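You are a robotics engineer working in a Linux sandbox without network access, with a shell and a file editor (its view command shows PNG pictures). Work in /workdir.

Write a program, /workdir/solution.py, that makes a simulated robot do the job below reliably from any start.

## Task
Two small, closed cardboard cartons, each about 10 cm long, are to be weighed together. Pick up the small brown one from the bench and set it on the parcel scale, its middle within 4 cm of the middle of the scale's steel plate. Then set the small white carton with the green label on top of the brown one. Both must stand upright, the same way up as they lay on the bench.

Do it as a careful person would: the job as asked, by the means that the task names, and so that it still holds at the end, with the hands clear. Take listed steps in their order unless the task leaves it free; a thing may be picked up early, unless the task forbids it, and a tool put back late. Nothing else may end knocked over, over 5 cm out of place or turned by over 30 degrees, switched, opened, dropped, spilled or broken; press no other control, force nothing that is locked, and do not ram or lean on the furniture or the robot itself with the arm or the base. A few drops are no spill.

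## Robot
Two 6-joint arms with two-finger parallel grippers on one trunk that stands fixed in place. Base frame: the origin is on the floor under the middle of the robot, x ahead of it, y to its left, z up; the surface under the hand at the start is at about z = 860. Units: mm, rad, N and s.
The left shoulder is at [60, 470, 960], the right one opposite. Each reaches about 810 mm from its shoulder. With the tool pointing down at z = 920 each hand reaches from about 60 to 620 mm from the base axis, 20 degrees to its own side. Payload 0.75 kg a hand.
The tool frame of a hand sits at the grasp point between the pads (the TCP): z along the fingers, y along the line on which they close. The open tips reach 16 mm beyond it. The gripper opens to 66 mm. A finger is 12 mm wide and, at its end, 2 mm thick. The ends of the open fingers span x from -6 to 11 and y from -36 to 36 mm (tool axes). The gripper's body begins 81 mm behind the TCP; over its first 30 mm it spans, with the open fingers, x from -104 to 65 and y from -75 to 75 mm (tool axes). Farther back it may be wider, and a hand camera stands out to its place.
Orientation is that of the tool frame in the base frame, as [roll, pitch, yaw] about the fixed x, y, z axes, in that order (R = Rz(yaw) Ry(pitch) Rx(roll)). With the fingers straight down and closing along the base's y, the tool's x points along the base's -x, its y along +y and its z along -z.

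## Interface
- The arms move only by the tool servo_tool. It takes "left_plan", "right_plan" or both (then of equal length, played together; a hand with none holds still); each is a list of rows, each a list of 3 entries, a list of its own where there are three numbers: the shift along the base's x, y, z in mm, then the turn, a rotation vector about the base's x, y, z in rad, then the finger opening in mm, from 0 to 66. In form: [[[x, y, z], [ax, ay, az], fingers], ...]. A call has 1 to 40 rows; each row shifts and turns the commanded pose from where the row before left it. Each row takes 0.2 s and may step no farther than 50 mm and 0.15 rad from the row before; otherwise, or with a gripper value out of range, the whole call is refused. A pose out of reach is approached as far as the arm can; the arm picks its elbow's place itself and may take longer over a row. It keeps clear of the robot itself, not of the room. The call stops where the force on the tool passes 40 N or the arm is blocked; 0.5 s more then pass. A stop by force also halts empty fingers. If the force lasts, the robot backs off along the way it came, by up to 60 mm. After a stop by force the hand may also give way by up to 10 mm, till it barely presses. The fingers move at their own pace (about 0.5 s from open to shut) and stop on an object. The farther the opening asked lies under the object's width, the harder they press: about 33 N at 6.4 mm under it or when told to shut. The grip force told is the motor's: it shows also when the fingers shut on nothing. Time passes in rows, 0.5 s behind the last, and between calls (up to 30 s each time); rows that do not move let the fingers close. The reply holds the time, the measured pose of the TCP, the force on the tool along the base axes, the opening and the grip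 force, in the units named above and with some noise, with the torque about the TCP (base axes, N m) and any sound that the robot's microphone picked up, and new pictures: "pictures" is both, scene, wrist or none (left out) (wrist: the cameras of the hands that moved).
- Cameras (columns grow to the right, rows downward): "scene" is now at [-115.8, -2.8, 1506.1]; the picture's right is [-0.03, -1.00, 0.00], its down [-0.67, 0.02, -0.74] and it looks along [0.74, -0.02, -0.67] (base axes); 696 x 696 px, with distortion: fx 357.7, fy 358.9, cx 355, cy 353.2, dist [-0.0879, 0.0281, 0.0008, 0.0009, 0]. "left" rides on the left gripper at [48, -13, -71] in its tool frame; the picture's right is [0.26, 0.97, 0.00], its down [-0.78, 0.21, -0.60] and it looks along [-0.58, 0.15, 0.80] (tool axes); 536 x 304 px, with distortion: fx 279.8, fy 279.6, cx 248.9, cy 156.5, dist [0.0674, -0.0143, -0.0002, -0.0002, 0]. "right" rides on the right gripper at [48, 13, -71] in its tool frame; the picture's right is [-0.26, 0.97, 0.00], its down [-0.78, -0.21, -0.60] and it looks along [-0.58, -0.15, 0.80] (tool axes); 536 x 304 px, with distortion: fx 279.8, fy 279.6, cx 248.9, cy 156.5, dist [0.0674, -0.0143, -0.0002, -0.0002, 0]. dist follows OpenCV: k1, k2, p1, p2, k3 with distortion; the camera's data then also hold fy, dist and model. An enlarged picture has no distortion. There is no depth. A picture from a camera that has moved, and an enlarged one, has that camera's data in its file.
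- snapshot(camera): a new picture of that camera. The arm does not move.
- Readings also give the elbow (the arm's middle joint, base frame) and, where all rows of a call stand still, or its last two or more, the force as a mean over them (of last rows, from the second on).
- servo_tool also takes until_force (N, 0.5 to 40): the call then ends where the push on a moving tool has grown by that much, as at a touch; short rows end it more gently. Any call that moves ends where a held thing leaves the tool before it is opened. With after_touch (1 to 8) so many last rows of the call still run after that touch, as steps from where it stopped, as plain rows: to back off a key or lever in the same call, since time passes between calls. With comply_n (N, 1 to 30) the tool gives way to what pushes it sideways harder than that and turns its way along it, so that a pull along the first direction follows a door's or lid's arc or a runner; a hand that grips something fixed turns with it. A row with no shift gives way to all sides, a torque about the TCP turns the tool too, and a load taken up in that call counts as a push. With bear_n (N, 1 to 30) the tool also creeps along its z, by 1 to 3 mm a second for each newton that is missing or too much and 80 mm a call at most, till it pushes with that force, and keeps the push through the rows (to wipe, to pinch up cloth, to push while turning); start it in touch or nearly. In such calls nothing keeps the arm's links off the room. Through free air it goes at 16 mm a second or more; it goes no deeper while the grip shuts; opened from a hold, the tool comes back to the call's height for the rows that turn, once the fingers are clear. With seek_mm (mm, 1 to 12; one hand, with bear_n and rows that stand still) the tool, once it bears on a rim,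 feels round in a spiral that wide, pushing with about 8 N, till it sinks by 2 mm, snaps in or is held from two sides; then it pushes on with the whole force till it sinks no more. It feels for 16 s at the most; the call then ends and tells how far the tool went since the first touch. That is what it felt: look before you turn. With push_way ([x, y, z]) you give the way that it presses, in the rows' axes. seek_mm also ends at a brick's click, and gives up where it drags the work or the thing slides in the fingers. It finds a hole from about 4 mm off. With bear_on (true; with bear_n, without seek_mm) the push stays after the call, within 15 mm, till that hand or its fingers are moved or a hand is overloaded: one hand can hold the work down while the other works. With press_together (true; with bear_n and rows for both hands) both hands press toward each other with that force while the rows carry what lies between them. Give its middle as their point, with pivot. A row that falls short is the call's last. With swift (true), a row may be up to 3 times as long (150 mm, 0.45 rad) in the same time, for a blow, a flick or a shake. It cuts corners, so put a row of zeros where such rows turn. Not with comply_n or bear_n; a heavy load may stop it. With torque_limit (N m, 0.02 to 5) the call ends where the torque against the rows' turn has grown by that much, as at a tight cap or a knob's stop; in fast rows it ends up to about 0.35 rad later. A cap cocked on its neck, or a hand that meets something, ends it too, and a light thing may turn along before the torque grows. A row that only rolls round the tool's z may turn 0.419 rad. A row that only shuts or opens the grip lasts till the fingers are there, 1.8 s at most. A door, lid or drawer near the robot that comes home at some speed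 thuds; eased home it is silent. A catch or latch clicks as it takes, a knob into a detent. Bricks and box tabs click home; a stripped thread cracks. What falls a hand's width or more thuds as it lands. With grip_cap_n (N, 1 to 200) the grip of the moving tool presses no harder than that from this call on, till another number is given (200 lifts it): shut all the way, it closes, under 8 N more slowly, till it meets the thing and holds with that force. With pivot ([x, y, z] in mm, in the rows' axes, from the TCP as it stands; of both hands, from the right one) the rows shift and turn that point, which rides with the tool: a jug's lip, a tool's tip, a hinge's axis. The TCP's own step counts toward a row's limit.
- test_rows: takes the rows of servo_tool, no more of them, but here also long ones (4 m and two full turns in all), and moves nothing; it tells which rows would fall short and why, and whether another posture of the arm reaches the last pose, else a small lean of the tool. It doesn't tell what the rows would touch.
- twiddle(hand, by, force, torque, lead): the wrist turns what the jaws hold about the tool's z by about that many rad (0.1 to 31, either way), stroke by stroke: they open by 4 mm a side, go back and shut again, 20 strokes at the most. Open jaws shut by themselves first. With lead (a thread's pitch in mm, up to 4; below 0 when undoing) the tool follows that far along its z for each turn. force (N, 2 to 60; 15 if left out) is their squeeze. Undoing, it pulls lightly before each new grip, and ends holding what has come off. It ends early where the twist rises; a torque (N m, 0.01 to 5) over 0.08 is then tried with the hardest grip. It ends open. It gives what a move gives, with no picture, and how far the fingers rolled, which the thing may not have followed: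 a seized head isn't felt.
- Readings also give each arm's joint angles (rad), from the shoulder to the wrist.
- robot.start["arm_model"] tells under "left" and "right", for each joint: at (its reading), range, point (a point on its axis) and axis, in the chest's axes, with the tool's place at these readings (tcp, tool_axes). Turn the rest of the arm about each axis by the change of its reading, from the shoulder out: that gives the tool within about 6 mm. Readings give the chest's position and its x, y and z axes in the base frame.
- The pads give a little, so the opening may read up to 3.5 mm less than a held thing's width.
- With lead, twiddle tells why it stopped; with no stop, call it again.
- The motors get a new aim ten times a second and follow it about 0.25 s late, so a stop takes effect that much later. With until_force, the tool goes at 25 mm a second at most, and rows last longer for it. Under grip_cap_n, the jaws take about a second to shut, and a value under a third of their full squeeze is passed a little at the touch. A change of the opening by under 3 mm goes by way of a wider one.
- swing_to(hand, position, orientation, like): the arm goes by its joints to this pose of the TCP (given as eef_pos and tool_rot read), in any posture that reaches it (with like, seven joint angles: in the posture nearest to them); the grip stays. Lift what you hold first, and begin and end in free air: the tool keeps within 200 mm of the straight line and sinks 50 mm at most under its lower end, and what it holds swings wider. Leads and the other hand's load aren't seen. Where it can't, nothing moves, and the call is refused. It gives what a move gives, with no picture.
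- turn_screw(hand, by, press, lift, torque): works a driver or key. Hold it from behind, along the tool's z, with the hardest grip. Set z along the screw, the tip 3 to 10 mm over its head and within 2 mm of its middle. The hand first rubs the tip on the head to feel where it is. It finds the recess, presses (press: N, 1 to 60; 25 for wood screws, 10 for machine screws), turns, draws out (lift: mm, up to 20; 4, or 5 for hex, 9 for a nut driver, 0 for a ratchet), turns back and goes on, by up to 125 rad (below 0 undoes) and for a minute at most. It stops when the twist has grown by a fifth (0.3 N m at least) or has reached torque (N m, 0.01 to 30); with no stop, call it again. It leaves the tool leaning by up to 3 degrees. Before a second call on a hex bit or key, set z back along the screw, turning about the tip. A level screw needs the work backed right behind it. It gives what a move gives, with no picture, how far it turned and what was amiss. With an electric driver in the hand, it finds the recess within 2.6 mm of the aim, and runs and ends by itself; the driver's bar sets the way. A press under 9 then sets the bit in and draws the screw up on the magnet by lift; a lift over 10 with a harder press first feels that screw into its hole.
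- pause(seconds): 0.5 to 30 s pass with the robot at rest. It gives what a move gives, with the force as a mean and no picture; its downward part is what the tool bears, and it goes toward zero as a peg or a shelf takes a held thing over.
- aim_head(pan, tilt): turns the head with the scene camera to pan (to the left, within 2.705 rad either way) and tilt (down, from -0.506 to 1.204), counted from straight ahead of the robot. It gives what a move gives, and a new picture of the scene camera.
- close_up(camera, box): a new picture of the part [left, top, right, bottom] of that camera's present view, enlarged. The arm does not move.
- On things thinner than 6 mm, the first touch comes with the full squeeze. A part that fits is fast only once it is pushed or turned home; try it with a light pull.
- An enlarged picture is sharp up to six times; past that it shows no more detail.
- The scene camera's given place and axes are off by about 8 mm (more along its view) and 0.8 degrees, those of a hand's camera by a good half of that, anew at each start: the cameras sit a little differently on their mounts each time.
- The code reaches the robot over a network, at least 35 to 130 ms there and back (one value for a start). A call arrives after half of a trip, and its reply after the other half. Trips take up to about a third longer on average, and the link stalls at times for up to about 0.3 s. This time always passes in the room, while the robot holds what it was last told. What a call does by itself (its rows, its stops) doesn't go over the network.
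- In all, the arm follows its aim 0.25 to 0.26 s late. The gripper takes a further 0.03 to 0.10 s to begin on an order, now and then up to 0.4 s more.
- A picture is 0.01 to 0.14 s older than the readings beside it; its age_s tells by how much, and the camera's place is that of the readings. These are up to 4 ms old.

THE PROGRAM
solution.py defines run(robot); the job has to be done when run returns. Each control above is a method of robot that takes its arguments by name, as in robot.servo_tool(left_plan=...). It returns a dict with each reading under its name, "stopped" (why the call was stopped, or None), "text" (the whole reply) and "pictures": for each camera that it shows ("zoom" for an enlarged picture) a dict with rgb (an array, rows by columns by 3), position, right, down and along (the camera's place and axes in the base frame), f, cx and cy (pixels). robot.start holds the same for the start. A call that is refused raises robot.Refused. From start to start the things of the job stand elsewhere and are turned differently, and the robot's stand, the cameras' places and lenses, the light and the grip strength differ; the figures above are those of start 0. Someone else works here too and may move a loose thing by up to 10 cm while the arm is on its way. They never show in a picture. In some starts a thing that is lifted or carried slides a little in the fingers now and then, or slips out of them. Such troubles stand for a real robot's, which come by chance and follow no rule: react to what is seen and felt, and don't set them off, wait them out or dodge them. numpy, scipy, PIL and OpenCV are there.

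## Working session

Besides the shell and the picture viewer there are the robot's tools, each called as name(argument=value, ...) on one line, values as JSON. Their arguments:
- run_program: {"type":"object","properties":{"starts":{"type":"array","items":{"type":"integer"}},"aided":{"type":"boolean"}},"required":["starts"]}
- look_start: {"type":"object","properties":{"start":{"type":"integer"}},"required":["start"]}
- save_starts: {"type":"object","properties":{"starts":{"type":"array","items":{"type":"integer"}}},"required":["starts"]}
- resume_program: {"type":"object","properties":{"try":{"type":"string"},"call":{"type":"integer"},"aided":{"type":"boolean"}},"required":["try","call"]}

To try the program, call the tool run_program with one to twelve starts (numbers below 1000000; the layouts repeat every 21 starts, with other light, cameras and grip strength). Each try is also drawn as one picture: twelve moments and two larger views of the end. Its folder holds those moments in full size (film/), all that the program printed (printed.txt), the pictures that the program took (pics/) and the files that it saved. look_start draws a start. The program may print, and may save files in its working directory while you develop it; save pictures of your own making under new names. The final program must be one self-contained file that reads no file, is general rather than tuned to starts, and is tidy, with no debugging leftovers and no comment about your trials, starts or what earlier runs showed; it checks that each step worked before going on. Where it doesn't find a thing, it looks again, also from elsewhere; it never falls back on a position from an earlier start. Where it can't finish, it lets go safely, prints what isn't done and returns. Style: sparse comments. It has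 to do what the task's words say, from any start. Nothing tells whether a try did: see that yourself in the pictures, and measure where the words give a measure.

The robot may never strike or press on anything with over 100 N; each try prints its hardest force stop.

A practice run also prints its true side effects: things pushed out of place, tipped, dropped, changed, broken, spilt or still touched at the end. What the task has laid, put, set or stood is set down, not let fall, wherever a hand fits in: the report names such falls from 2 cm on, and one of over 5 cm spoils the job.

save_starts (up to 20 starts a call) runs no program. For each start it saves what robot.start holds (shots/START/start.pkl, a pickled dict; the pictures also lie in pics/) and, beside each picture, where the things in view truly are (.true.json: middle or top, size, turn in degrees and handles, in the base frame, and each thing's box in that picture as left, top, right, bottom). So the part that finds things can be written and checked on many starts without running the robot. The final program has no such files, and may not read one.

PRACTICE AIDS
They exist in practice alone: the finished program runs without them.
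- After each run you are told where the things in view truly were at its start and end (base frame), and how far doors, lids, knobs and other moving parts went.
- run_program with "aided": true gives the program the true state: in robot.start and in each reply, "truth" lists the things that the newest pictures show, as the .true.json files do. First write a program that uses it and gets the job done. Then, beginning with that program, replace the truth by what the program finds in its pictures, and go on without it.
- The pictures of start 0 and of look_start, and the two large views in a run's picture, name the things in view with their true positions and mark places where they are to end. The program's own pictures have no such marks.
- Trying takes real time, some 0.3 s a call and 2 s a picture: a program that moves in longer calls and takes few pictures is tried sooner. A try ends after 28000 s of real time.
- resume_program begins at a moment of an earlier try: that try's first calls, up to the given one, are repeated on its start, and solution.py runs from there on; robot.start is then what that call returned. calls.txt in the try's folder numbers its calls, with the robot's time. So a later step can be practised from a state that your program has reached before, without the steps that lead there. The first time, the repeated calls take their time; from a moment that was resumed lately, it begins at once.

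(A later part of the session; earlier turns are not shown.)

run_program(starts=[1,2,5,6,17], aided=true)

```text
start 1: the program ran to its end; ended at 264 s after 197 calls; force stops 0; side effects: none; picture: runs/011_start1/film.png
truly, at the start (base frame, mm): spares carton middle [454.0, 119.0, 882.0], turned -34.0 degrees; parcel scale top [630.0, -175.0, 916.0], turned -178.0 degrees; spares carton middle [681.0, 149.0, 882.0], turned 12.0 degrees; tare key middle [536.0, -9.0, 900.0], slid to -0.0 (shut 0.0, open 2.0); tape measure middle [450.0, -404.0, 893.0], turned -90.0 degrees; parcel scale middle [629.0, -143.0, 888.0], turned -178.0 degrees; label drawer middle [429.0, -90.0, 723.0], slid to 0.0 (shut 0.0, open 360.0); front carton flap middle [764.0, 250.0, 1038.0], turned to 112.0 degrees (shut 0.0, open 112.0)
truly, at the end (base frame, mm): spares carton middle [650.0, -184.0, 938.0], turned -150.0 degrees; parcel scale top [630.0, -175.0, 916.0], turned -179.0 degrees; spares carton middle [656.0, -188.0, 983.0], turned 32.0 degrees; tape measure middle [450.0, -404.0, 893.0], turned -90.0 degrees; tape drawer middle [429.0, -570.0, 723.0], slid to 0.0 (shut 0.0, open 360.0)
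truly, parts that move: tare key slides from 0 (shut) to 2 (open) mm: -0 at the start, -0 to -0 on the way, -0 at the end; label drawer slides from 0 (shut) to 360 (open) mm: 0 at the start, 0 to 0 on the way, 0 at the end; front carton flap turns from 0 (shut) to 112 (open) degrees: 112 at the start, 112 to 112 on the way, 112 at the end; tape drawer slides from 0 (shut) to 360 (open) mm: 0 at the start, 0 to 0 on the way, 0 at the end; right carton flap turns from 0 (shut) to 112 (open) degrees: 112 at the start, 112 to 112 on the way, 112 at the end; left carton flap turns from 0 (shut) to 112 (open) degrees: 112 at the start, 112 to 112 on the way, 112 at the end; back carton flap turns from 0 (shut) to 112 (open) degrees: 112 at the start, 112 to 112 on the way, 112 at the end
The left arm takes the brown carton to a free spot.
The brown carton isn't where it was expected.
The left arm takes the brown carton to a free spot.
The right arm takes the brown carton to its goal.
The left arm takes the white carton to a free spot.
The right arm takes the white carton to its goal.
Done: the white carton stands on the brown one, on the scale.
cpu 40 calls 197

start 2: the program ran to its end; ended at 317 s after 236 calls; force stops 0; side effects: none; picture: runs/011_start2/film.png
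truly, at the start (base frame, mm): spares carton middle [421.0, 112.0, 882.0], turned -9.0 degrees; parcel scale top [543.0, -92.0, 916.0], turned -90.0 degrees; spares carton middle [700.0, 173.0, 882.0], turned -168.0 degrees; tare key middle [375.0, -182.0, 900.0], slid to -0.0 (shut 0.0, open 2.0); parcel scale middle [510.0, -92.0, 888.0], turned -90.0 degrees; tape measure middle [400.0, -361.0, 893.0], turned -90.0 degrees; label drawer middle [379.0, 60.0, 723.0], slid to 0.0 (shut 0.0, open 360.0); front carton flap middle [714.0, 400.0, 1038.0], turned to 112.0 degrees (shut 0.0, open 112.0)
truly, at the end (base frame, mm): spares carton middle [552.0, -90.0, 938.0], turned 15.0 degrees; spares carton middle [560.0, -88.0, 983.0], turned 14.0 degrees; tape measure middle [400.0, -361.0, 893.0], turned -90.0 degrees; marker pen middle [540.0, -630.0, 869.0], turned -75.0 degrees; tape drawer middle [378.0, -420.0, 723.0], slid to 0.0 (shut 0.0, open 360.0); tare key middle [375.0, -182.0, 900.0], slid to -0.0 (shut 0.0, open 2.0)
truly, parts that move: tare key slides from 0 (shut) to 2 (open) mm: -0 at the start, -0 to -0 on the way, -0 at the end; label drawer slides from 0 (shut) to 360 (open) mm: 0 at the start, 0 to 0 on the way, 0 at the end; front carton flap turns from 0 (shut) to 112 (open) degrees: 112 at the start, 112 to 112 on the way, 112 at the end; tape drawer slides from 0 (shut) to 360 (open) mm: 0 at the start, 0 to 0 on the way, 0 at the end; right carton flap turns from 0 (shut) to 112 (open) degrees: 112 at the start, 112 to 112 on the way, 112 at the end; back carton flap turns from 0 (shut) to 112 (open) degrees: 112 at the start, 112 to 112 on the way, 112 at the end; left carton flap turns from 0 (shut) to 112 (open) degrees: 112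 at the start, 112 to 112 on the way, 112 at the end
The left arm takes the brown carton to a free spot.
The brown carton isn't where it was expected.
The left arm takes the brown carton to a free spot.
The left arm stopped in row 3 (left hand): the held thing left the tool; the commanded pose is now the measured one
The brown carton slipped out.
The left arm takes the brown carton to a free spot.
The right arm takes the brown carton to its goal.
The left arm takes the white carton to a free spot.
The right arm takes the white carton to its goal.
Done: the white carton stands on the brown one, on the scale.
cpu 39 calls 236

start 5: the program ran to its end; ended at 221 s after 172 calls; force stops 0; side effects: none; picture: runs/011_start5/film.png
truly, at the start (base frame, mm): spares carton middle [456.0, 58.0, 882.0], turned 177.0 degrees; parcel scale top [400.0, -140.0, 916.0], turned 88.0 degrees; spares carton middle [556.0, 220.0, 882.0], turned 37.0 degrees; parcel scale middle [432.0, -141.0, 888.0], turned 88.0 degrees; tare key middle [571.0, -55.0, 900.0], slid to -0.0 (shut 0.0, open 2.0); label drawer middle [379.0, -40.0, 723.0], slid to 0.0 (shut 0.0, open 360.0); tape measure middle [337.0, -400.0, 893.0], turned -90.0 degrees; front carton flap middle [714.0, 300.0, 1038.0], turned to 112.0 degrees (shut 0.0, open 112.0)
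truly, at the end (base frame, mm): spares carton middle [406.0, -132.0, 938.0], turned -46.0 degrees; spares carton middle [401.0, -137.0, 983.0], turned -45.0 degrees; tape measure middle [337.0, -400.0, 893.0], turned -90.0 degrees; tape drawer middle [379.0, -520.0, 723.0], slid to 0.0 (shut 0.0, open 360.0); packing slip middle [580.0, -460.0, 860.0]; marker pen middle [540.0, -730.0, 869.0], turned -75.0 degrees
truly, parts that move: tare key slides from 0 (shut) to 2 (open) mm: -0 at the start, -0 to -0 on the way, -0 at the end; label drawer slides from 0 (shut) to 360 (open) mm: 0 at the start, 0 to 0 on the way, 0 at the end; front carton flap turns from 0 (shut) to 112 (open) degrees: 112 at the start, 112 to 112 on the way, 112 at the end; tape drawer slides from 0 (shut) to 360 (open) mm: 0 at the start, 0 to 0 on the way, 0 at the end; right carton flap turns from 0 (shut) to 112 (open) degrees: 112 at the start, 112 to 112 on the way, 112 at the end; left carton flap turns from 0 (shut) to 112 (open) degrees: 112 at the start, 112 to 112 on the way, 112 at the end; back carton flap turns from 0 (shut) to 112 (open) degrees: 112 at the start, 112 to 112 on the way, 112 at the end
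The left arm takes the brown carton to a free spot.
The left arm takes the brown carton to a free spot.
The right arm takes the brown carton to its goal.
The left arm takes the white carton to its goal.
Done: the white carton stands on the brown one, on the scale.
cpu 30 calls 172

start 6: the program ran to its end; ended at 237 s after 184 calls; force stops 0; side effects: none; picture: runs/011_start6/film.png
truly, at the start (base frame, mm): spares carton middle [371.0, 272.0, 882.0], turned 94.0 degrees; parcel scale top [524.0, -117.0, 916.0], turned -95.0 degrees; spares carton middle [622.0, 250.0, 882.0], turned -92.0 degrees; tare key middle [349.0, -192.0, 900.0], slid to -0.0 (shut 0.0, open 2.0); parcel scale middle [492.0, -114.0, 888.0], turned -95.0 degrees; label drawer middle [379.0, 10.0, 723.0], slid to 0.0 (shut 0.0, open 360.0); front carton flap middle [714.0, 350.0, 1038.0], turned to 112.0 degrees (shut 0.0, open 112.0); tape measure middle [357.0, -350.0, 893.0], turned -90.0 degrees
truly, at the end (base frame, mm): spares carton middle [527.0, -119.0, 938.0], turned -5.0 degrees; spares carton middle [537.0, -119.0, 983.0], turned 177.0 degrees; tape measure middle [357.0, -350.0, 893.0], turned -90.0 degrees; tare key middle [349.0, -192.0, 900.0], slid to -0.0 (shut 0.0, open 2.0); tape drawer middle [378.0, -470.0, 723.0], slid to 0.0 (shut 0.0, open 360.0); marker pen middle [540.0, -680.0, 869.0], turned -75.0 degrees; packing slip middle [580.0, -410.0, 860.0]
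truly, parts that move: tare key slides from 0 (shut) to 2 (open) mm: -0 at the start, -0 to -0 on the way, -0 at the end; label drawer slides from 0 (shut) to 360 (open) mm: 0 at the start, 0 to 0 on the way, 0 at the end; front carton flap turns from 0 (shut) to 112 (open) degrees: 112 at the start, 112 to 112 on the way, 112 at the end; tape drawer slides from 0 (shut) to 360 (open) mm: 0 at the start, 0 to 0 on the way, 0 at the end; right carton flap turns from 0 (shut) to 112 (open) degrees: 112 at the start, 112 to 112 on the way, 112 at the end; left carton flap turns from 0 (shut) to 112 (open) degrees: 112 at the start, 112 to 112 on the way, 112 at the end; back carton flap turns from 0 (shut) to 112 (open) degrees: 112 at the start, 112 to 112 on the way, 112 at the end
The left arm takes the brown carton to a free spot.
The right arm takes the brown carton to its goal.
The left arm takes the white carton to a free spot.
The right arm takes the white carton to its goal.
Done: the white carton stands on the brown one, on the scale.
cpu 26 calls 184

start 17: the program ran to its end; ended at 294 s after 226 calls; force stops 0; side effects: none; picture: runs/011_start17/film.png
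truly, at the start (base frame, mm): spares carton middle [492.0, 190.0, 882.0], turned -2.0 degrees; parcel scale top [504.0, -169.0, 916.0], turned 101.0 degrees; spares carton middle [497.0, 82.0, 882.0], turned 65.0 degrees; parcel scale middle [536.0, -163.0, 888.0], turned 101.0 degrees; label drawer middle [379.0, -40.0, 723.0], slid to 0.0 (shut 0.0, open 360.0); tare key middle [652.0, -49.0, 900.0], slid to -0.0 (shut 0.0, open 2.0); tape measure middle [400.0, -437.0, 893.0], turned -90.0 degrees
truly, at the end (base frame, mm): spares carton middle [514.0, -164.0, 938.0], turned 176.0 degrees; spares carton middle [522.0, -159.0, 983.0], turned 176.0 degrees; tape measure middle [400.0, -437.0, 893.0], turned -90.0 degrees; tape drawer middle [379.0, -520.0, 723.0], slid to 0.0 (shut 0.0, open 360.0); packing slip middle [580.0, -460.0, 860.0]; marker pen middle [540.0, -730.0, 869.0], turned -75.0 degrees
truly, parts that move: label drawer slides from 0 (shut) to 360 (open) mm: 0 at the start, 0 to 0 on the way, 0 at the end; tare key slides from 0 (shut) to 2 (open) mm: -0 at the start, -0 to -0 on the way, -0 at the end; tape drawer slides from 0 (shut) to 360 (open) mm: 0 at the start, 0 to 0 on the way, 0 at the end; front carton flap turns from 0 (shut) to 112 (open) degrees: 112 at the start, 112 to 112 on the way, 112 at the end; right carton flap turns from 0 (shut) to 112 (open) degrees: 112 at the start, 112 to 112 on the way, 112 at the end; left carton flap turns from 0 (shut) to 112 (open) degrees: 112 at the start, 112 to 112 on the way, 112 at the end; back carton flap turns from 0 (shut) to 112 (open) degrees: 112 at the start, 112 to 112 on the way, 112 at the end
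The left arm takes the brown carton to a free spot.
The brown carton isn't where it was expected.
The left arm takes the brown carton to a free spot.
The right arm takes the brown carton to its goal.
The left arm takes the white carton to a free spot.
The fingers don't get round the white carton.
The left arm takes the white carton to a free spot.
The right arm takes the white carton to its goal.
Done: the white carton stands on the brown one, on the scale.
cpu 44 calls 226
```

```bash
cd /workdir && wc -l src/* && cat work/build.py && cat src/00_head* src/01_print* src/02_geom*
```

```text
   29 src/00_head.py
   34 src/01_print.py
   88 src/02_geom.py
  117 src/03_lid.py
   83 src/04_handcam.py
   59 src/05_plate.py
  149 src/06_head.py
  282 src/07_arm.py
   70 src/08_plan.py
  250 src/09_main.py
 1161 total
import glob,sys
def source(dev=False):
    s=''.join(open(f).read() for f in sorted(glob.glob('/workdir/src/*.py')))
    if not dev: s=''.join(l for l in s.splitlines(True) if not l.rstrip().endswith('#DEV'))
    else: s+=open('/workdir/work/devtail.py').read()
    return s
if __name__=='__main__':
    open('/workdir/solution.py','w').write(source(len(sys.argv)>1))
"""Stacks the brown and the white carton on the parcel scale.

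The head camera finds the scale and the cartons; a hand camera steers each grasp. Where no single arm
reaches both a carton and its goal, one arm sets it on the bench for the other.
Units are mm and rad; poses are 4x4 matrices.
"""
from collections import namedtuple
from copy import copy
from itertools import product

import cv2
import numpy as np
from scipy.ndimage import distance_transform_edt
from scipy.optimize import least_squares
from scipy.spatial.transform import Rotation

CARTON = np.array([100.0, 60.0, 45.0])
LID = CARTON[2] + 1
BENCH_Z = 860.0
PLATE = np.array([290.0, 270.0])
PLATE_Z = BENCH_Z + 56
PLATE_RIM = 10.0
PANEL_DEPTH = 65.0
SIDE = {"left": 1, "right": -1}
OPEN = 66.0
GRASP_DEPTH = 19.0
CLEARANCE = 32.0
RELAY_COST = 2.5

# The print on each lid's label, one character per square millimetre.
SHADES = " .:-=+*#%@"
BROWN_PRINT = """
..                                                                 .........
..                                                                    .. ...
..  :-.  .-. -----.     :----:.-::-----------=::-..--. .-: .:-=-.. .:-=-:. .
   .%@=  :@+.%@%%%%-   .#@%%%*:%*=%%@@%%%%%@%%++%-=@%: =%=.=%%%%*:.-#%%%#-.
   =%#*  :@+.%*..-%*   .##....:@*..:%*....+@=..+@-=@@+.=%=-%#-:+%+.*@=:=*-.
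  .#*=%: :@+.%*. :%*   .##. . :@*  :%*    +@-  +@-=@#%-=%=*@-  .-:.+@*-::. .
  :@=.%= :@+.%%##%#:   .#@###+:@*  :%*    +@-  +@-=%=#*=%=*%:.-+*=.:*%@%*-.
 .+@#*%#.:@+.%#=*@=    .#%===-:@*  .%*    +@-  +@-=%-+%*%=*%-.=#%#:..:=*@*.
 .%%++*%::@+.%* .##.   .##    :@*  .%*    +@-  +%-=%::#@@-=@*:.:##-++:.-%#.
 -@=  .%+:@+.%*  -@+   .##    :%*  :%*    +@-  +%-=%: =@@-.*%##%%+:+%%#%%=.
 -+.   ==.+:.+-   ==    ==    .+-  .+-    -+.  -+::+. .++: .-++=-. .-+*+-.
                                                                     ...


"""
WHITE_PRINT = """
         .
      :=+*+=.   :-------:.:=-.   :-:  .:=++=:     .-++=-.   .--===--:.
     :*%%%%%#- .#@@@@@@@+:*@@+.  =%*..+%@@@@%+   -#@@@@@*:  -%@@@@@%*-.
    .+%#+-=#%*..#@*=====-.*@@%-  =@*.:%@+--*@%: :#@#=-=%@#. -%%#++*#%*-.
    .+%*: .:=- .#%=      .*@@@*. =@*.-%%:  .==. +@#:   :%@= -%*-..:+#*-.
    .+%%+-..   .#%=      .*@#%%-.=@*.-%@*-.    .#@+     *@* -@*-..:+%*-.
     -*%%%#*-. .#@#*****:.*@++@#:=@*..+@@@%*=. :%@=     +@#.=@%*++*%%*:
      :=*#%%%+ .#@%%%%%#-.*@+-#%=+@*. .-*#%@@#::%@-     =@#.=@@@@@@%*:.
        .:-*%%:.#%+..... .*%+.=%#*@*.    .:+%@+.#@=     +@#.-@%*+*%#=.
    .-=:   -#%-.#%=      .*%+..*@%@*.:=-   .*@*.*@#.   .#@+ -@%-.-*%*-.
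    :*%*-::+%%:.#%+::::::.*%+  -%@@*.+@%-..-#@+ -%@+:.:*@%: -@%-..=##+:
    .=#%%#%%%*..#%%%%%%%#-*%+  .*@@*.:#@@%%%@#:  =%@%%%@%-  -@%:..:*%#=.
     .-+###*=:  =*******+:=+-   :++=  :+##%#+:    :+###+:   :*+.  .-++-.
       .....                             ...         .
"""


class Failure(Exception):
    pass


def pose(position=(0, 0, 0), rotation=np.eye(3)):
    T = np.eye(4)
    T[:3, :3], T[:3, 3] = rotation, position
    return T


def turn(vector):
    return Rotation.from_rotvec(vector).as_matrix()


def rotvec(R):
    return Rotation.from_matrix(R[:3, :3]).as_rotvec()


def level(x, y, z, yaw):
    return pose((x, y, z), turn([0, 0, yaw]))


def yaw_of(T):
    return np.arctan2(T[1, 0], T[0, 0])


def lean_of(T):
    return np.arccos(np.clip(T[2, 2], -1, 1))


def wrap(angle, period=2 * np.pi):
    return (angle + period / 2) % period - period / 2


def apply(T, points):
    return np.asarray(points, float) @ T[:3, :3].T + T[:3, 3]


def grid(xs, ys, z=0.0):
    X, Y = np.meshgrid(xs, ys)
    return np.stack([X, Y, np.full_like(X, z, dtype=float)], -1)


def blur(image, sigma):
    return cv2.GaussianBlur(image.astype(np.float32), (0, 0), sigma, borderType=cv2.BORDER_CONSTANT)


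inv = np.linalg.inv
norm = np.linalg.norm


class View:
    """A picture with its camera; `hidden` marks pixels that the robot's own fingers cover."""

    def __init__(self, picture, T=None):
        self.rgb = np.asarray(picture["rgb"], np.float32)
        axes = np.array([picture["right"], picture["down"], picture["along"]]).T
        self.T = pose(picture["position"], turn(rotvec(axes))) if T is None else T
        self.f = np.array([picture["f"], picture.get("fy", picture["f"])])
        self.centre = np.array([picture["cx"], picture["cy"]])
        self.dist = picture.get("dist", np.zeros(5))
        self.hidden = np.zeros(self.rgb.shape[:2], np.uint8)

    def pixels(self, points):
        q = apply(inv(self.T), points)
        x, y = np.moveaxis(np.clip(q[..., :2] / np.maximum(q[..., 2:], 1e-3), -1.6, 1.6), -1, 0)
        k1, k2, p1, p2, k3 = self.dist
        r = x * x + y * y
        radial = 1 + r * (k1 + r * (k2 + r * k3))
        return self.centre + self.f * np.stack([x * radial + 2 * p1 * x * y + p2 * (r + 2 * x * x),
                                                y * radial + 2 * p2 * x * y + p1 * (r + 2 * y * y)], -1)

    def sample(self, points):
        """Colours at a 2-D array of points, and where they are in view."""
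        uv = self.pixels(points).astype(np.float32)
        colours = cv2.remap(self.rgb, uv, None, cv2.INTER_LINEAR, borderMode=cv2.BORDER_REPLICATE)
        return colours, cv2.remap(1 - self.hidden, uv, None, cv2.INTER_NEAREST).astype(np.float32)

    def flatten(self, T, xs, ys, fine=2):
        """The plane z = 0 of T as a picture, averaged over the cells around xs, ys."""
        step = xs[1] - xs[0]
        sub = ((np.arange(fine) + 0.5) / fine - 0.5) * step
        colours, seen = self.sample(apply(T, grid((xs[:, None] + sub).ravel(), (ys[:, None] + sub).ravel())))
        size = (len(xs), len(ys))
        return (cv2.resize(colours, size, interpolation=cv2.INTER_AREA),
                (cv2.resize(seen, size, interpolation=cv2.INTER_AREA) > 0.99).astype(np.float32))
```

```bash
cd /workdir && cat src/09_main*
```

```text
class Scene:
    """Where the head camera last saw the plate and the two lids."""

    ON_BENCH, ON_PLATE, ON_BROWN = BENCH_Z + LID, PLATE_Z + LID, PLATE_Z + LID + CARTON[2]

    def __init__(self, robot):
        self.head = Head(robot)
        self.seen = {}
        self.expected = {}

    def __getitem__(self, thing):
        return self.seen[thing].T

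    def note(self, thing, T, z, range_sd):
        old, new = self.seen.get(thing), Sighting(self.head, T, z, range_sd)
        if old not in self.head.sightings or abs(old.T - new.T)[:3].dot([50, 50, 0, 1]).max() > 6:
            self.head.sightings.append(new)
            self.seen[thing] = new
            self.head.calibrate()
        self.expected[thing] = self[thing]

    def feel(self, sighting, T):
        sighting.felt = T[:2, 3]
        self.head.calibrate()

    def find_plate(self):
        head, best = self.head, (None, np.zeros(4))
        if "plate" in self.expected:
            view = head.zoom(self.expected["plate"][:3, 3], 270)
            best = fit_plate(view, self.expected["plate"])
        if best[1].mean() < 0.7:
            guesses = [T for _, T in plate_candidates(head.view(), (480, -80), 330, np.arange(30) * np.pi / 30)[:4]]
            view = head.zoom(guesses[0][:3, 3], 270)
            best = max((fit_plate(view, T) for T in guesses), key=lambda item: item[1].mean())
        trace(self, "plate", T=best[0], found=best[1])  #DEV
        if best[1].mean() < 0.55:
            return False
        self.note("plate", face_panel(view, best[0]), PLATE_Z, 4)
        return True

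    def resting_places(self, carton, T):
        """Level poses on the line of sight to T at which the lid could be, each with its distance from T."""
        places = []
        for z in (self.ON_BENCH, self.ON_PLATE, self.ON_BROWN):
            place, miss = Sighting(self.head, T, z, 1).place(self.head.fix)
            beside = scale_block(self["plate"]).distance(place[:3, 3], 2)
            if beside > 0 if z == self.ON_BENCH else beside < 0 and (z == self.ON_PLATE or carton is WHITE):
                places.append((abs(miss), place))
        return [place for _, place in sorted(places, key=lambda item: item[0])]

    def guesses(self, carton):
        if carton in self.expected:
            yield self.expected[carton], 50
        for y in (180, -180):
            centre = np.array([470, y, self.ON_BENCH + 20])
            planes = [level(*centre, yaw) for yaw in np.arange(36) * np.pi / 18]
            for score, T in carton.candidates(self.head.zoom(centre, 330), planes, 330, 3, 4):
                trace(self, "guess", score=score, T=T)  #DEV
                if score > 0.5:
                    yield from ((place, 20) for place in self.resting_places(carton, T))

    def find_lid(self, carton, guesses):
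        for guess, reach in guesses:
            T, match = carton.search_near(self.head.zoom(guess[:3, 3], 60 + reach), guess, reach)
            trace(self, "lid", name=carton.name, T=T, match=match)  #DEV
            places = self.resting_places(carton, T) if match > 0.8 and lean_of(T) < 0.35 else []
            if places:
                self.note(carton, T, places[0][2, 3], 10)
                return True
        return False

    @property
    def stacked(self):
        return self.seen[WHITE].z > self.ON_PLATE + 20

    def survey(self):
        for pan in (None, None, 0.3, -0.3, 0.0):
            if pan is None:
                self.head.snapshot()
            else:
                self.head.aim(pan, 0.8)
            missing = ("the scale" if not self.find_plate() else
                       "the white carton upright" if not self.find_lid(WHITE, self.guesses(WHITE)) else
                       "the brown carton upright" if not (self.stacked or self.find_lid(BROWN, self.guesses(BROWN))) else
                       None)
            if not missing:
                return
        raise Failure(f"I can't find {missing}")


class Job:
    def __init__(self, robot):
        self.arms = [Arm(robot, name) for name in SIDE]
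        self.scene = Scene(robot)
        self.shunned = []

    def run(self):
        scene = self.scene
        for arm in self.arms:
            arm.park(None)
        scene.survey()
        for _ in range(16):
            if scene.stacked and norm((inv(scene[BROWN]) @ scene[WHITE])[:2, 3] / [22, 16]) < 1:
                return
            on_scale = scene.seen[BROWN].z > PLATE_Z and norm((scene[BROWN] - scene["plate"])[:2, 3]) < 27
            self.move(WHITE if on_scale or scene.stacked else BROWN)
        raise Failure("too many attempts")

    def room(self, carton):
        """The bench as it is without this carton."""
        scene = self.scene
        blocks = [scale_block(scene["plate"]), Block(scene[WHITE if carton is BROWN else BROWN], CARTON)]
        ignored = [Block(scene[carton], CARTON).corners()] + [hand_points(arm.home) for arm in self.arms]
        return Room(scene.head.view(), blocks, ignored)

    def move(self, carton):
        """One pick and place that brings the carton to its goal or nearer to it, and a new survey."""
        scene, room = self.scene, self.room(carton)
        lid, sighting = scene[carton], scene.seen[carton]
        yaws = np.arange(24) * np.pi / 12
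        if carton is BROWN:
            base, rise, dislike, headroom = "plate", LID, 0 * yaws, (30, 75)
        else:
            base, rise, dislike, headroom = BROWN, CARTON[2], 4 * np.sqrt(abs(np.sin(yaws))), (30,)
        goals = [scene[base] @ level(0, 0, rise, yaw) for yaw in yaws]
        move = plan(self.arms, room, lid, goals, dislike, headroom, self.shunned)
        if move is None:
            raise Failure(f"the {carton.name} carton or its goal is out of reach")
        arm, flip = move.arm, inv(lid) @ move.pick
        place = inv(scene[base]) @ move.place @ flip
        print(f"The {arm.name} arm takes the {carton.name} carton to {'its goal' if move.final else 'a free spot'}.")
        trace(arm, "move", move=move._replace(arm=None), lid=lid)  #DEV
        seen = self.look_at(arm, carton, lid, flip, move.grasp, room)
        held = None
        if seen is not None and norm((seen - lid)[:2, 3]) < 28:
            scene.feel(sighting, seen)
            room = self.room(carton)
            held = self.pick(arm, carton, seen, flip, refit(arm, room, seen @ flip, move.grasp))
        else:
            print(f"The {carton.name} carton isn't where it was expected.")
        if held is not None:
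            lid = scene.expected[carton] = self.put(arm, carton, held, [scene[base] @ place, seen], room)
        arm.park(room.including(Block(lid, CARTON)))
        scene.survey()
        if scene.seen[carton] is sighting:
            if seen is not None and sighting.felt is None:
                scene.feel(sighting, seen)
            else:
                self.shunned.append((arm, move.pick @ grasp_pose(*move.grasp)))

    def look_at(self, arm, carton, lid, flip, grasp, room):
        """Brings the hand's camera over the lid. Returns the lid's pose as seen from there, or None."""
        tool = shifted(lid @ flip @ grasp_pose(*grasp), 85 * UP)
        forward = (lid @ flip)[:3, 0]
        eye = (tool @ arm.camera.nominal - lid)[:3, 3]
        back = np.clip(eye[2] * np.tan(min(grasp[0] + 0.45, 1.2)) + eye @ forward, -40, 80)
        if arm.travel(shifted(tool, -back * forward), room.including(Block(lid, CARTON))):
            return arm.sight(carton, lid, 60)
        return None

    def pick(self, arm, carton, lid, flip, grasp):
        """Grasps the carton, steered by the hand's camera. Returns its pose in the tool, or None."""
        offset = flip @ grasp_pose(*grasp)
        way = way_out(offset)
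        tips = hand_points(offset)[:4, 2].min()
        for clearance in (30, 18) + (8,) * 6:
            above = shifted(offset, way * (clearance - tips) / way[2])
            if not arm.settle(lid @ above, (4, 1, 4), 3 if clearance == 8 else 1):
                return self.let_go(arm, 30)
            lid = arm.sight(carton, lid, 30)
            if lid is None:
                return self.let_go(arm, 30)
            miss = (inv(lid @ above) @ arm.tool)[:3, 3]
            trace(arm, "miss", miss=miss, clearance=clearance)  #DEV
            if clearance == 8 and abs(miss[1]) < 1.2 and norm(miss) < 6:
                break
        if not arm.press_on(lid @ offset, 8):
            print(f"The fingers don't get round the {carton.name} carton.")
            return self.let_go(arm, 70)
        arm.grip(0)
        if not arm.holding:
            print(f"The fingers missed the {carton.name} carton.")
            return self.let_go(arm, 70)
        held = inv(arm.tool) @ lid
        held[1, 3] = 0
        return arm.inspect(carton, held)

    def carry(self, arm, carton, held, place, room):
        """Carries the carton to above the place in stages. Returns whether it got there, and its pose in the tool."""
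        for _ in range(12):
            load = apply(held, Block(np.eye(4), CARTON).corners())
            way = arm.route(arm.target, shifted(place @ inv(held), CLEARANCE * UP), room, load)
            arrived = arm.follow(way, 24, 0.1, longest=5)
            if not arm.holding:
                break
            held = arm.inspect(carton, held)
            if arrived:
                return True, held
        return False, held

    def put(self, arm, carton, held, places, room):
        """Sets the held carton down on the first of the places that it gets to. Returns where it should now be."""
        arm.settle(shifted(arm.target, CLEARANCE * UP), 8, 2)
        for place in places:
            if not arm.holding:
                break
            arrived, held = self.carry(arm, carton, held, place, room)
            if arrived:
                arm.settle(shifted(place @ inv(held), 16 * UP), 2.5, 3)
                break
        if arm.holding:
            arm.press_on(shifted(arm.target, (BENCH_Z + LID - 35 - (arm.target @ held)[2, 3]) * UP), 4)
            arm.relax()
        else:
            print(f"The {carton.name} carton slipped out.")
        lid = arm.tool @ held
        self.let_go(arm, 60)
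        return level(lid[0, 3], lid[1, 3], room.height(lid[None, :3, 3], 0)[0] + LID, yaw_of(lid))

    def let_go(self, arm, distance):
        """Opens the hand and draws it back."""
        if arm.opening != OPEN:
            arm.grip(OPEN)
        start = arm.target
        for out in np.r_[5:40:9, distance]:
            arm.glide(shifted(start, min(out, distance) * way_out(start)))


def way_out(tool):
    way = UP - tool[:3, 2]
    return way / norm(way)


def refit(arm, room, lid, grasp):
    """The best grasp near the planned one, now that the hand has seen the carton."""
    near = [(grasp[0] + tilt, shift, depth, lean) for tilt, shift, depth, lean in
            product(np.radians(np.arange(-6, 9, 2)), range(-28, 29, 4), (GRASP_DEPTH, 15, 12), (0, -0.12, 0.12))]
    cost = costs(arm, room, lid, np.array([grasp_pose(*g) for g in near]), ())
    cost += [grasp_cost(*g) + ((g[0] - grasp[0]) / 0.04) ** 2 + ((g[1] - grasp[1]) / 6) ** 2 for g in near]
    return near[cost.argmin()] if np.isfinite(cost.min()) else grasp


def run(robot):
    try:
        Job(robot).run()
        print("Done: the white carton stands on the brown one, on the scale.")
    except Failure as failure:
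        print(f"Not done: {failure}.")
```

```bash
cd /workdir && cat src/07_arm* src/08_plan*
```

```text
DOWN = np.diag([-1.0, 1.0, -1.0])
UP = np.array([0.0, 0.0, 1.0])
UPPER_ARM, FOREARM, HAND = 305.9, 300.0, 200.0
REACH = 601.0
STRETCHED = 0.8
SLACK_LIMITS = np.array([[-0.03, -0.075, -0.06, -0.06, -0.06, -0.06], [0.03, 0.035, 0.05, 0.06, 0.06, 0.06]])
HAND_POINTS = np.array(
    [(x, s * min(35.5 + 0.42 * (14 - z), 66), z) for z in (16, 0, -15, -30, -45, -60) for s in (1, -1)
     for x in (9 + 0.2 * (14 - z), -1 - 0.36 * (14 - z))]
    + list(product((-35, 35), (-75, -25, 25, 75), (-81, -111)))
    + [(x, y, z) for x, z in ((65, -65), (65, -90), (-70, -88), (-104, -95), (-104, -135)) for y in (-25, 25)]
    + list(product((-35, 35), (-35, 35), (-160, -230))), float)


def hand_points(tools, points=HAND_POINTS):
    return points @ np.swapaxes(tools[..., :3, :3], -1, -2) + tools[..., None, :3, 3]


def shifted(T, shift):
    T = T.copy()
    T[..., :3, 3] += shift
    return T


def in_turns(path):
    """Near full stretch, the friction of a rising shoulder and a folding elbow reads as 40 N, so they take turns."""
    fold = path[0][2]
    for i, (start, end) in enumerate(zip(path, path[1:]), 2):
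        if fold > STRETCHED or end[2] < fold + 0.003 or end[1] > start[1]:
            fold = end[2]
            yield end
            continue
        for q in np.linspace(start, end, int(abs(end[2] - start[2]) / 0.06) + 2)[1:]:
            yield np.r_[q[0], q[1] - 0.004, fold - 0.004, q[3:]]
            if q[2] > fold + 0.03 or i == len(path):
                yield np.r_[q[:2], fold, q[3:]]
                yield q
                fold = q[2]


class Linkage:
    """The geometry of one arm. Poses are true ones as far as known; `skew` is how the hand is off its readings."""

    def __init__(self, side):
        self.shoulder = np.array([60.0, 470.0 * side, 960.0])
        self.skew = np.eye(3)

    def as_read(self, tools):
        tools = tools.copy()
        tools[..., :3, :3] = self.skew.T @ tools[..., :3, :3]
        return tools

    def wrist(self, readings):
        return readings[..., :3, 3] - HAND * readings[..., :3, 2] - self.shoulder

    def span(self, tools):
        return norm(self.wrist(self.as_read(tools)), axis=-1)

    def joints(self, readings):
        """Angles of base, shoulder, elbow, forearm roll, wrist bend and wrist spin."""
        x, y, z = np.moveaxis(self.wrist(readings), -1, 0)
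        fold = np.arccos(np.clip((x * x + y * y + z * z - UPPER_ARM ** 2 - FOREARM ** 2) / (2 * UPPER_ARM * FOREARM), -1, 1))
        pitch = np.arctan2(np.hypot(x, y), z) - np.arctan2(FOREARM * np.sin(fold), UPPER_ARM + FOREARM * np.cos(fold))
        azimuth = np.arctan2(y, x)
        ca, sa, c, s = [f(angle)[..., None] for angle in (azimuth, pitch + fold) for f in (np.cos, np.sin)]
        x, y, z = np.moveaxis(readings[..., :3, :3], -2, 0)
        x, y = ca * x + sa * y, ca * y - sa * x
        x, z = c * x - s * z, s * x + c * z
        return np.stack([azimuth, pitch, fold, np.arctan2(y[..., 2], x[..., 2]), np.arccos(z[..., 2].clip(-1, 1)),
                         np.arctan2(z[..., 1], -z[..., 0])], -1)

    def pose_at(self, q):
        upper = Rotation.from_euler("ZY", q[:2]).as_matrix()
        fore = upper @ turn([0, q[2], 0])
        hand = fore @ Rotation.from_euler("ZYZ", q[3:]).as_matrix()
        return pose(self.shoulder + (UPPER_ARM * upper + FOREARM * fore + HAND * hand)[:, 2], hand)

    def strain(self, tools):
        """Cost of holding these tool poses; infinite where the joints don't allow them."""
        span, q = self.span(tools), self.joints(self.as_read(tools))
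        bend, spin = q[..., 4], abs(q[..., 5])
        cost = ((span - 535).clip(0) / 22) ** 2 + ((spin - 2).clip(0) / 0.6) ** 2 + ((0.7 - bend).clip(0) / 0.3) ** 2
        return np.where((span < REACH) & (span > 200) & (bend > 0.25) & (bend < 2.1) & (spin < 2.85), cost, np.inf)

    def within_reach(self, tools):
        wrist = self.wrist(self.as_read(tools))
        out = norm(wrist[..., :2], axis=-1, keepdims=True)
        excess = (out - np.sqrt(REACH ** 2 - wrist[..., 2:] ** 2)).clip(0)
        return shifted(tools, -wrist * [1, 1, 0] * excess / out)

    def polar(self, T):
        wrist = self.wrist(T)
        azimuth = np.arctan2(wrist[1], wrist[0])
        angles = Rotation.from_matrix(turn([0, 0, -azimuth]) @ T[:3, :3] @ DOWN).as_euler("ZYX")
        return np.r_[azimuth, norm(wrist[:2]), wrist[2], angles]

    def sweep(self, start, end, bow):
        """Tool poses from start to end round the shoulder, drawn in by `bow` half-way."""
        s = np.linspace(0, 1, 160)
        q = self.polar(start) + np.outer(s, self.polar(end) - self.polar(start))
        q[:, 1] = np.maximum(q[:, 1] - bow * np.sin(np.pi * s), min(q[0, 1], q[-1, 1], 260))
        tools = np.tile(np.eye(4), (len(s), 1, 1))
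        tools[:, :3, :3] = Rotation.from_euler("ZYX", q[:, 3:] + q[:, :1] * [1, 0, 0]).as_matrix() @ DOWN
        wrist = np.c_[q[:, 1] * np.cos(q[:, 0]), q[:, 1] * np.sin(q[:, 0]), q[:, 2]]
        return shifted(tools, self.shoulder + wrist + HAND * tools[:, :3, 2])

    def route(self, start, end, room, load=np.zeros((0, 3))):
        """A way between two poses that rises over low things and passes tall ones."""
        if room is None:
            return self.sweep(start, end, 0)
        points = np.vstack([HAND_POINTS, load])
        routes = []
        for bow in (0, 50, 100, 160):
            tools = self.sweep(start, end, bow)
            cloud = hand_points(tools, points)
            lift = (room.height(cloud) + CLEARANCE - cloud[..., 2]).max(1).clip(0)
            run = np.r_[0, np.cumsum(norm(np.diff(cloud[..., :2], axis=0), axis=2).max(1))]
            lift = (lift - 1.2 * (abs(run - run[:, None]) - 12).clip(0)).max(1)
            tools = self.within_reach(shifted(tools, np.outer(lift, UP)))
            gap = room.at(room.gap, hand_points(tools, points)).min(1)
            rise, fall = [self.within_reach(shifted(np.tile(T, (20, 1, 1)), np.outer(np.linspace(0, up, 20), UP)))
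                          for T, up in ((start, lift[0]), (end, lift[-1]))]
            routes.append((((45 - gap).clip(0) ** 2).mean() + bow / 5 + lift.mean() / 2,
                           np.concatenate([rise, tools, fall[::-1]])))
        return min(routes, key=lambda item: item[0])[1]


class Arm(Linkage):
    """Drives one arm. `slack` is how far each joint's command has to lead it, turning down and turning up."""

    def __init__(self, robot, name):
        super().__init__(SIDE[name])
        self.robot, self.name = robot, name
        self.home = pose((230, 520 * SIDE[name], 1080), DOWN)
        self.camera = HandCamera(SIDE[name])
        self.slack = np.array([[-0.005, -0.022, -0.012, 0, 0, 0], [0.005, 0.006, 0.006, 0, 0, 0]])
        self.opening = OPEN
        self.read(robot.start)
        self.restart()
        self.camera.view(robot.start["pictures"][name], self.tool, self.gap)

    def read(self, reply):
        self.reply = reply
        self.reading = pose(reply[self.name + "_eef_pos"],
                            Rotation.from_euler("xyz", reply[self.name + "_tool_rot"]).as_matrix())
        self.gap = reply[self.name + "_finger_gap"]

    def restart(self):
        self.command, self.aim, self.sense = self.reading, self.reading, np.full(6, 0.5)

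    @property
    def tool(self):
        return pose(self.reading[:3, 3], self.skew @ self.reading[:3, :3])

    @property
    def target(self):
        return pose(self.aim[:3, 3], self.skew @ self.aim[:3, :3])

    @property
    def lag(self):
        return (self.aim - self.reading)[:3, 3]

    @property
    def holding(self):
        return self.opening == 0 and abs(self.gap - CARTON[1] + 1.5) < 5

    def send(self, rows, **options):
        self.read(self.robot.servo_tool(**{self.name + "_plan": rows}, **options))
        trace(self, "play" if np.any(rows[0][0]) else "grip")  #DEV
        if self.reply["stopped"]:
            print(f"The {self.name} arm {self.reply['stopped']}")
            self.restart()
        return not self.reply["stopped"]

    def stand(self, rows, **options):
        self.send([[[0, 0, 0], [0, 0, 0], self.opening]] * rows, **options)

    def grip(self, opening):
        self.opening = opening
        self.stand(4)

    def play(self, tools, pressing=np.zeros(3)):
        """Moves through the poses and learns the slack, except along `pressing`. Returns whether all rows ran."""
        aims = self.as_read(self.within_reach(np.asarray(tools)))
        path = self.joints(np.concatenate([[self.reading], aims]))
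        rows, last = [], path[0].copy()
        for q in in_turns(path) if self.holding else path[1:]:
            turning = abs(q - last) > 0.0015
            self.sense[turning], last[turning] = (q > last)[turning], q[turning]
            command = self.pose_at(q + self.slack[0] * (1 - self.sense) + self.slack[1] * self.sense)
            shift, spin = (command - self.command)[:3, 3], rotvec(command @ inv(self.command))
            n = int(max(norm(shift) / 48, norm(spin) / 0.14)) + 1
            rows += [[(shift / n).tolist(), (spin / n).tolist(), self.opening]] * n
            self.command = command
        self.aim = aims[-1]
        if not all(self.send(rows[first:first + 40]) for first in range(0, len(rows), 40)):
            return False
        short = path[-1] - self.joints(shifted(self.reading, pressing * (self.lag @ pressing)))
        telling = (abs(self.joints(self.reading) - path[0]) > 0.001) | (short * (self.sense - 0.5) > 0)
        self.slack = np.clip(self.slack + 0.8 * short * telling * [1 - self.sense, self.sense], *SLACK_LIMITS)
        return True

    def glide(self, target, step=12.0, pressing=np.zeros(3)):
        """Straight to the target in one call."""
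        start = self.target
        shift, spin = (target - start)[:3, 3], rotvec(target @ inv(start))
        n = int(max(norm(shift) / step, norm(spin) / 0.05)) + 1
        return self.play([pose(start[:3, 3] + s * shift, turn(s * spin) @ start[:3, :3])
                          for s in np.arange(1, n + 1) / n], pressing)

    def settle(self, target, tolerance, tries):
        """Goes to the target, and again until the hand is within the tolerance, given in tool axes."""
        for _ in range(tries):
            if not self.glide(target):
                return False
            if (abs(self.lag @ target[:3, :3]) < tolerance).all():
                break
        return True

    def press_on(self, target, step):
        """Straight to the target in steps. Returns False as soon as something holds the hand back."""
        shift = (target - self.target)[:3, 3]
        way, n = shift / norm(shift), int(norm(shift) / step) + 1
        free = np.clip(self.lag @ way, -3, 3)
        return all(self.glide(shifted(target, -shift * left / n), pressing=way) and self.lag @ way < free + 7
                   for left in range(n - 1, -1, -1))

    def relax(self):
        self.sense[:] = 0.5
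        self.play([self.tool])

    def follow(self, tools, speed, spin, longest=np.inf):
        """Along the poses, or the first `longest` rows' worth of them. Returns whether their end was reached."""
        turns = Rotation.from_matrix(tools[1:, :3, :3] @ np.swapaxes(tools[:-1, :3, :3], 1, 2)).magnitude()
        time = np.r_[0, np.cumsum(np.maximum(norm(np.diff(tools[:, :3, 3], axis=0), axis=1) / speed, turns / spin))]
        end = time[-1] if time[-1] < 1.5 * longest else longest
        s = np.linspace(0, np.pi, int(end * np.pi / 2) + 3)[1:]
        rows = np.searchsorted(time, end * (1 - np.cos(s)) / 2).clip(0, len(tools) - 1)
        return self.play(tools[rows]) and end == time[-1]

    def travel(self, end, room):
        return self.follow(self.route(self.target, end, room), 42, 0.13)

    def park(self, room):
        for _ in range(3):
            if norm((self.reading - self.home)[:3, 3]) < 25 or self.travel(self.home, room):
                return
            self.glide(shifted(self.tool, 40 * UP))
        raise Failure(f"the {self.name} arm is blocked")

    def look(self):
        self.stand(1, pictures="wrist")
        return self.camera.view(self.reply["pictures"][self.name], self.tool, self.gap)

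    def sight(self, carton, expected, reach):
        """Finds a carton of known orientation in the hand's picture and learns the hand's skew from it."""
        view = self.look()
        T, match = carton.fit(view, expected, 0.025) if reach < 40 else (None, 0)
        if match < 0.9:
            T, match = carton.search_near(view, expected, reach)
        error = expected[:3, :3] @ T[:3, :3].T
        trace(self, "sight", match=match, T=T, expected=expected)  #DEV
        if match < 0.8 or norm(rotvec(error @ self.skew)) > 0.25:
            return None
        self.skew = error @ self.skew
        return pose(self.reading[:3, 3] + error @ (T - self.reading)[:3, 3], expected[:3, :3])

    def inspect(self, carton, held):
        """The held carton's pose in the tool. It is measured anew where its label shows, since it may slide."""
        view = self.look()
        best = held, 0.7
        for slide in (0, 6, 12, 18, 24):
            T, match = carton.fit(view, self.tool @ held @ pose(-slide * UP), 0.06)
            T = inv(self.tool) @ T
            if match > best[1] and abs(T[1, 3]) < 3 and abs(T[1, 1]) > 0.985:
                best = T, match
            if best[1] > 0.88:
                break
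        trace(self, "inspect", match=best[1], T=best[0], expected=held)  #DEV
        return best[0]


def grasp_pose(tilt, shift, depth, lean=0.0):
    """The tool in the frame of a lid, fingers closing across it and tilted towards its +x."""
    return pose((shift, 0, -depth), turn([lean, 0, 0]) @ turn([0, -tilt, 0]) @ DOWN)


def grasp_cost(tilt, shift, depth, lean=0.0):
    steep = (tilt / (0.6 if tilt > 0 else 0.45)) ** 2
    return steep + steep ** 2 / 2 + (shift / 15) ** 2 + (GRASP_DEPTH - depth) / 4 + (lean / 0.05) ** 2


GRASPS = list(product(np.radians(np.arange(-35, 58, 5)), (-24, -12, 0, 12, 24), (GRASP_DEPTH, 12), (0, -0.12, 0.12)))
GRASP_POSES = np.array([grasp_pose(*g) for g in GRASPS])
GRASP_COSTS = np.array([grasp_cost(*g) for g in GRASPS])
PLAIN = np.array([g[1:] == (0, GRASP_DEPTH, 0) for g in GRASPS])
HALF_TURN = level(0, 0, 0, np.pi)
Move = namedtuple("Move", "cost arm pick grasp place final")


def costs(arm, room, lids, grasps, headroom=(30,)):
    """Cost of each grasp (last axis) on each lid pose, including the room needed to come from above."""
    tools = np.asarray(lids)[..., None, :, :] @ grasps
    cost = arm.strain(tools)
    for up in headroom:
        span = arm.span(shifted(tools, up * UP))
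        cost += np.where(span < REACH + 12, ((span - 560).clip(0) / 22) ** 2, np.inf)
    fit = np.isfinite(cost)
    cloud = hand_points(tools[fit])
    cost[fit] += room.crowding(cloud) + ((30 - room.at(room.gap, cloud + [0, 0, 50]).min(-1)).clip(0) / 15) ** 2
    return cost


def plan(arms, room, lid, goals, dislike, headroom, shunned):
    """The next move: straight to one of the goal poses, or to a spot from where the other arm gets it there."""
    picks = [lid, lid @ HALF_TURN]
    pick, finish, moves = {}, {}, []
    for arm in arms:
        pick[arm] = costs(arm, room, picks, GRASP_POSES) + GRASP_COSTS
        for other, tool in shunned:
            if other is arm:
                alike = (np.array(picks)[:, None] @ GRASP_POSES)[..., :3, :] - tool[:3]
                pick[arm] += 3 * np.exp(-(norm(alike * [4, 4, 4, 0.05], axis=(2, 3))) ** 2)
        finish[arm] = costs(arm, room, goals, GRASP_POSES, headroom) + dislike[:, None]
        total = pick[arm].min(0) + finish[arm].min(0)
        g = total.argmin()
        moves.append(Move(total[g], arm, picks[pick[arm][:, g].argmin()], GRASPS[g],
                          goals[finish[arm][:, g].argmin()], True))
    spots = grid(np.arange(230, 620, 30), np.arange(-270, 330, 30), BENCH_Z + LID).reshape(-1, 3)
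    spots = spots[np.min([block.distance(spots, 2) for block in room.blocks], 0) > 45]
    relays = np.array([[level(*spot, yaw) for yaw in np.arange(24) * np.pi / 12] for spot in spots])
    foot = hand_points(relays, grid((-50, 0, 50), (-30, 30)).reshape(-1, 3))
    space = np.min([block.distance(foot, 2) for block in room.blocks] + [room.at(room.free, foot) - 10], 0).min(-1)
    cramped = np.where(space > 18, ((55 - space).clip(0) / 20) ** 2, np.inf)
    relays, cramped = relays[np.isfinite(cramped).any(1)], cramped[np.isfinite(cramped).any(1)]
    for first, second in product(arms, arms):
        if len(relays) == 0 or min(move.cost for move in moves) < RELAY_COST + pick[first].min():
            continue
        best = np.argsort(pick[first].min(0))[:5]
        put = costs(first, room, relays, GRASP_POSES[best]) + pick[first].min(0)[best]
        onward = (finish[second].min(0) + GRASP_COSTS)
        usable = np.flatnonzero(PLAIN)[np.argsort(onward[PLAIN])[:8]]
        take = (costs(second, room, relays, GRASP_POSES[usable]) + onward[usable]).min(-1)
        way = sum(norm(relays[..., :3, 3] - T[:3, 3], axis=-1) for T in (lid, goals[0]))
        total = put.min(-1) + np.minimum(take, np.roll(take, 12, 1)) + cramped + way / 400 + RELAY_COST
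        i, j = np.unravel_index(total.argmin(), total.shape)
        g = best[put[i, j].argmin()]
        moves.append(Move(total[i, j], first, picks[pick[first][:, g].argmin()], GRASPS[g], relays[i, j], False))
    move = min(moves, key=lambda move: move.cost)
    return move if np.isfinite(move.cost) else None
```

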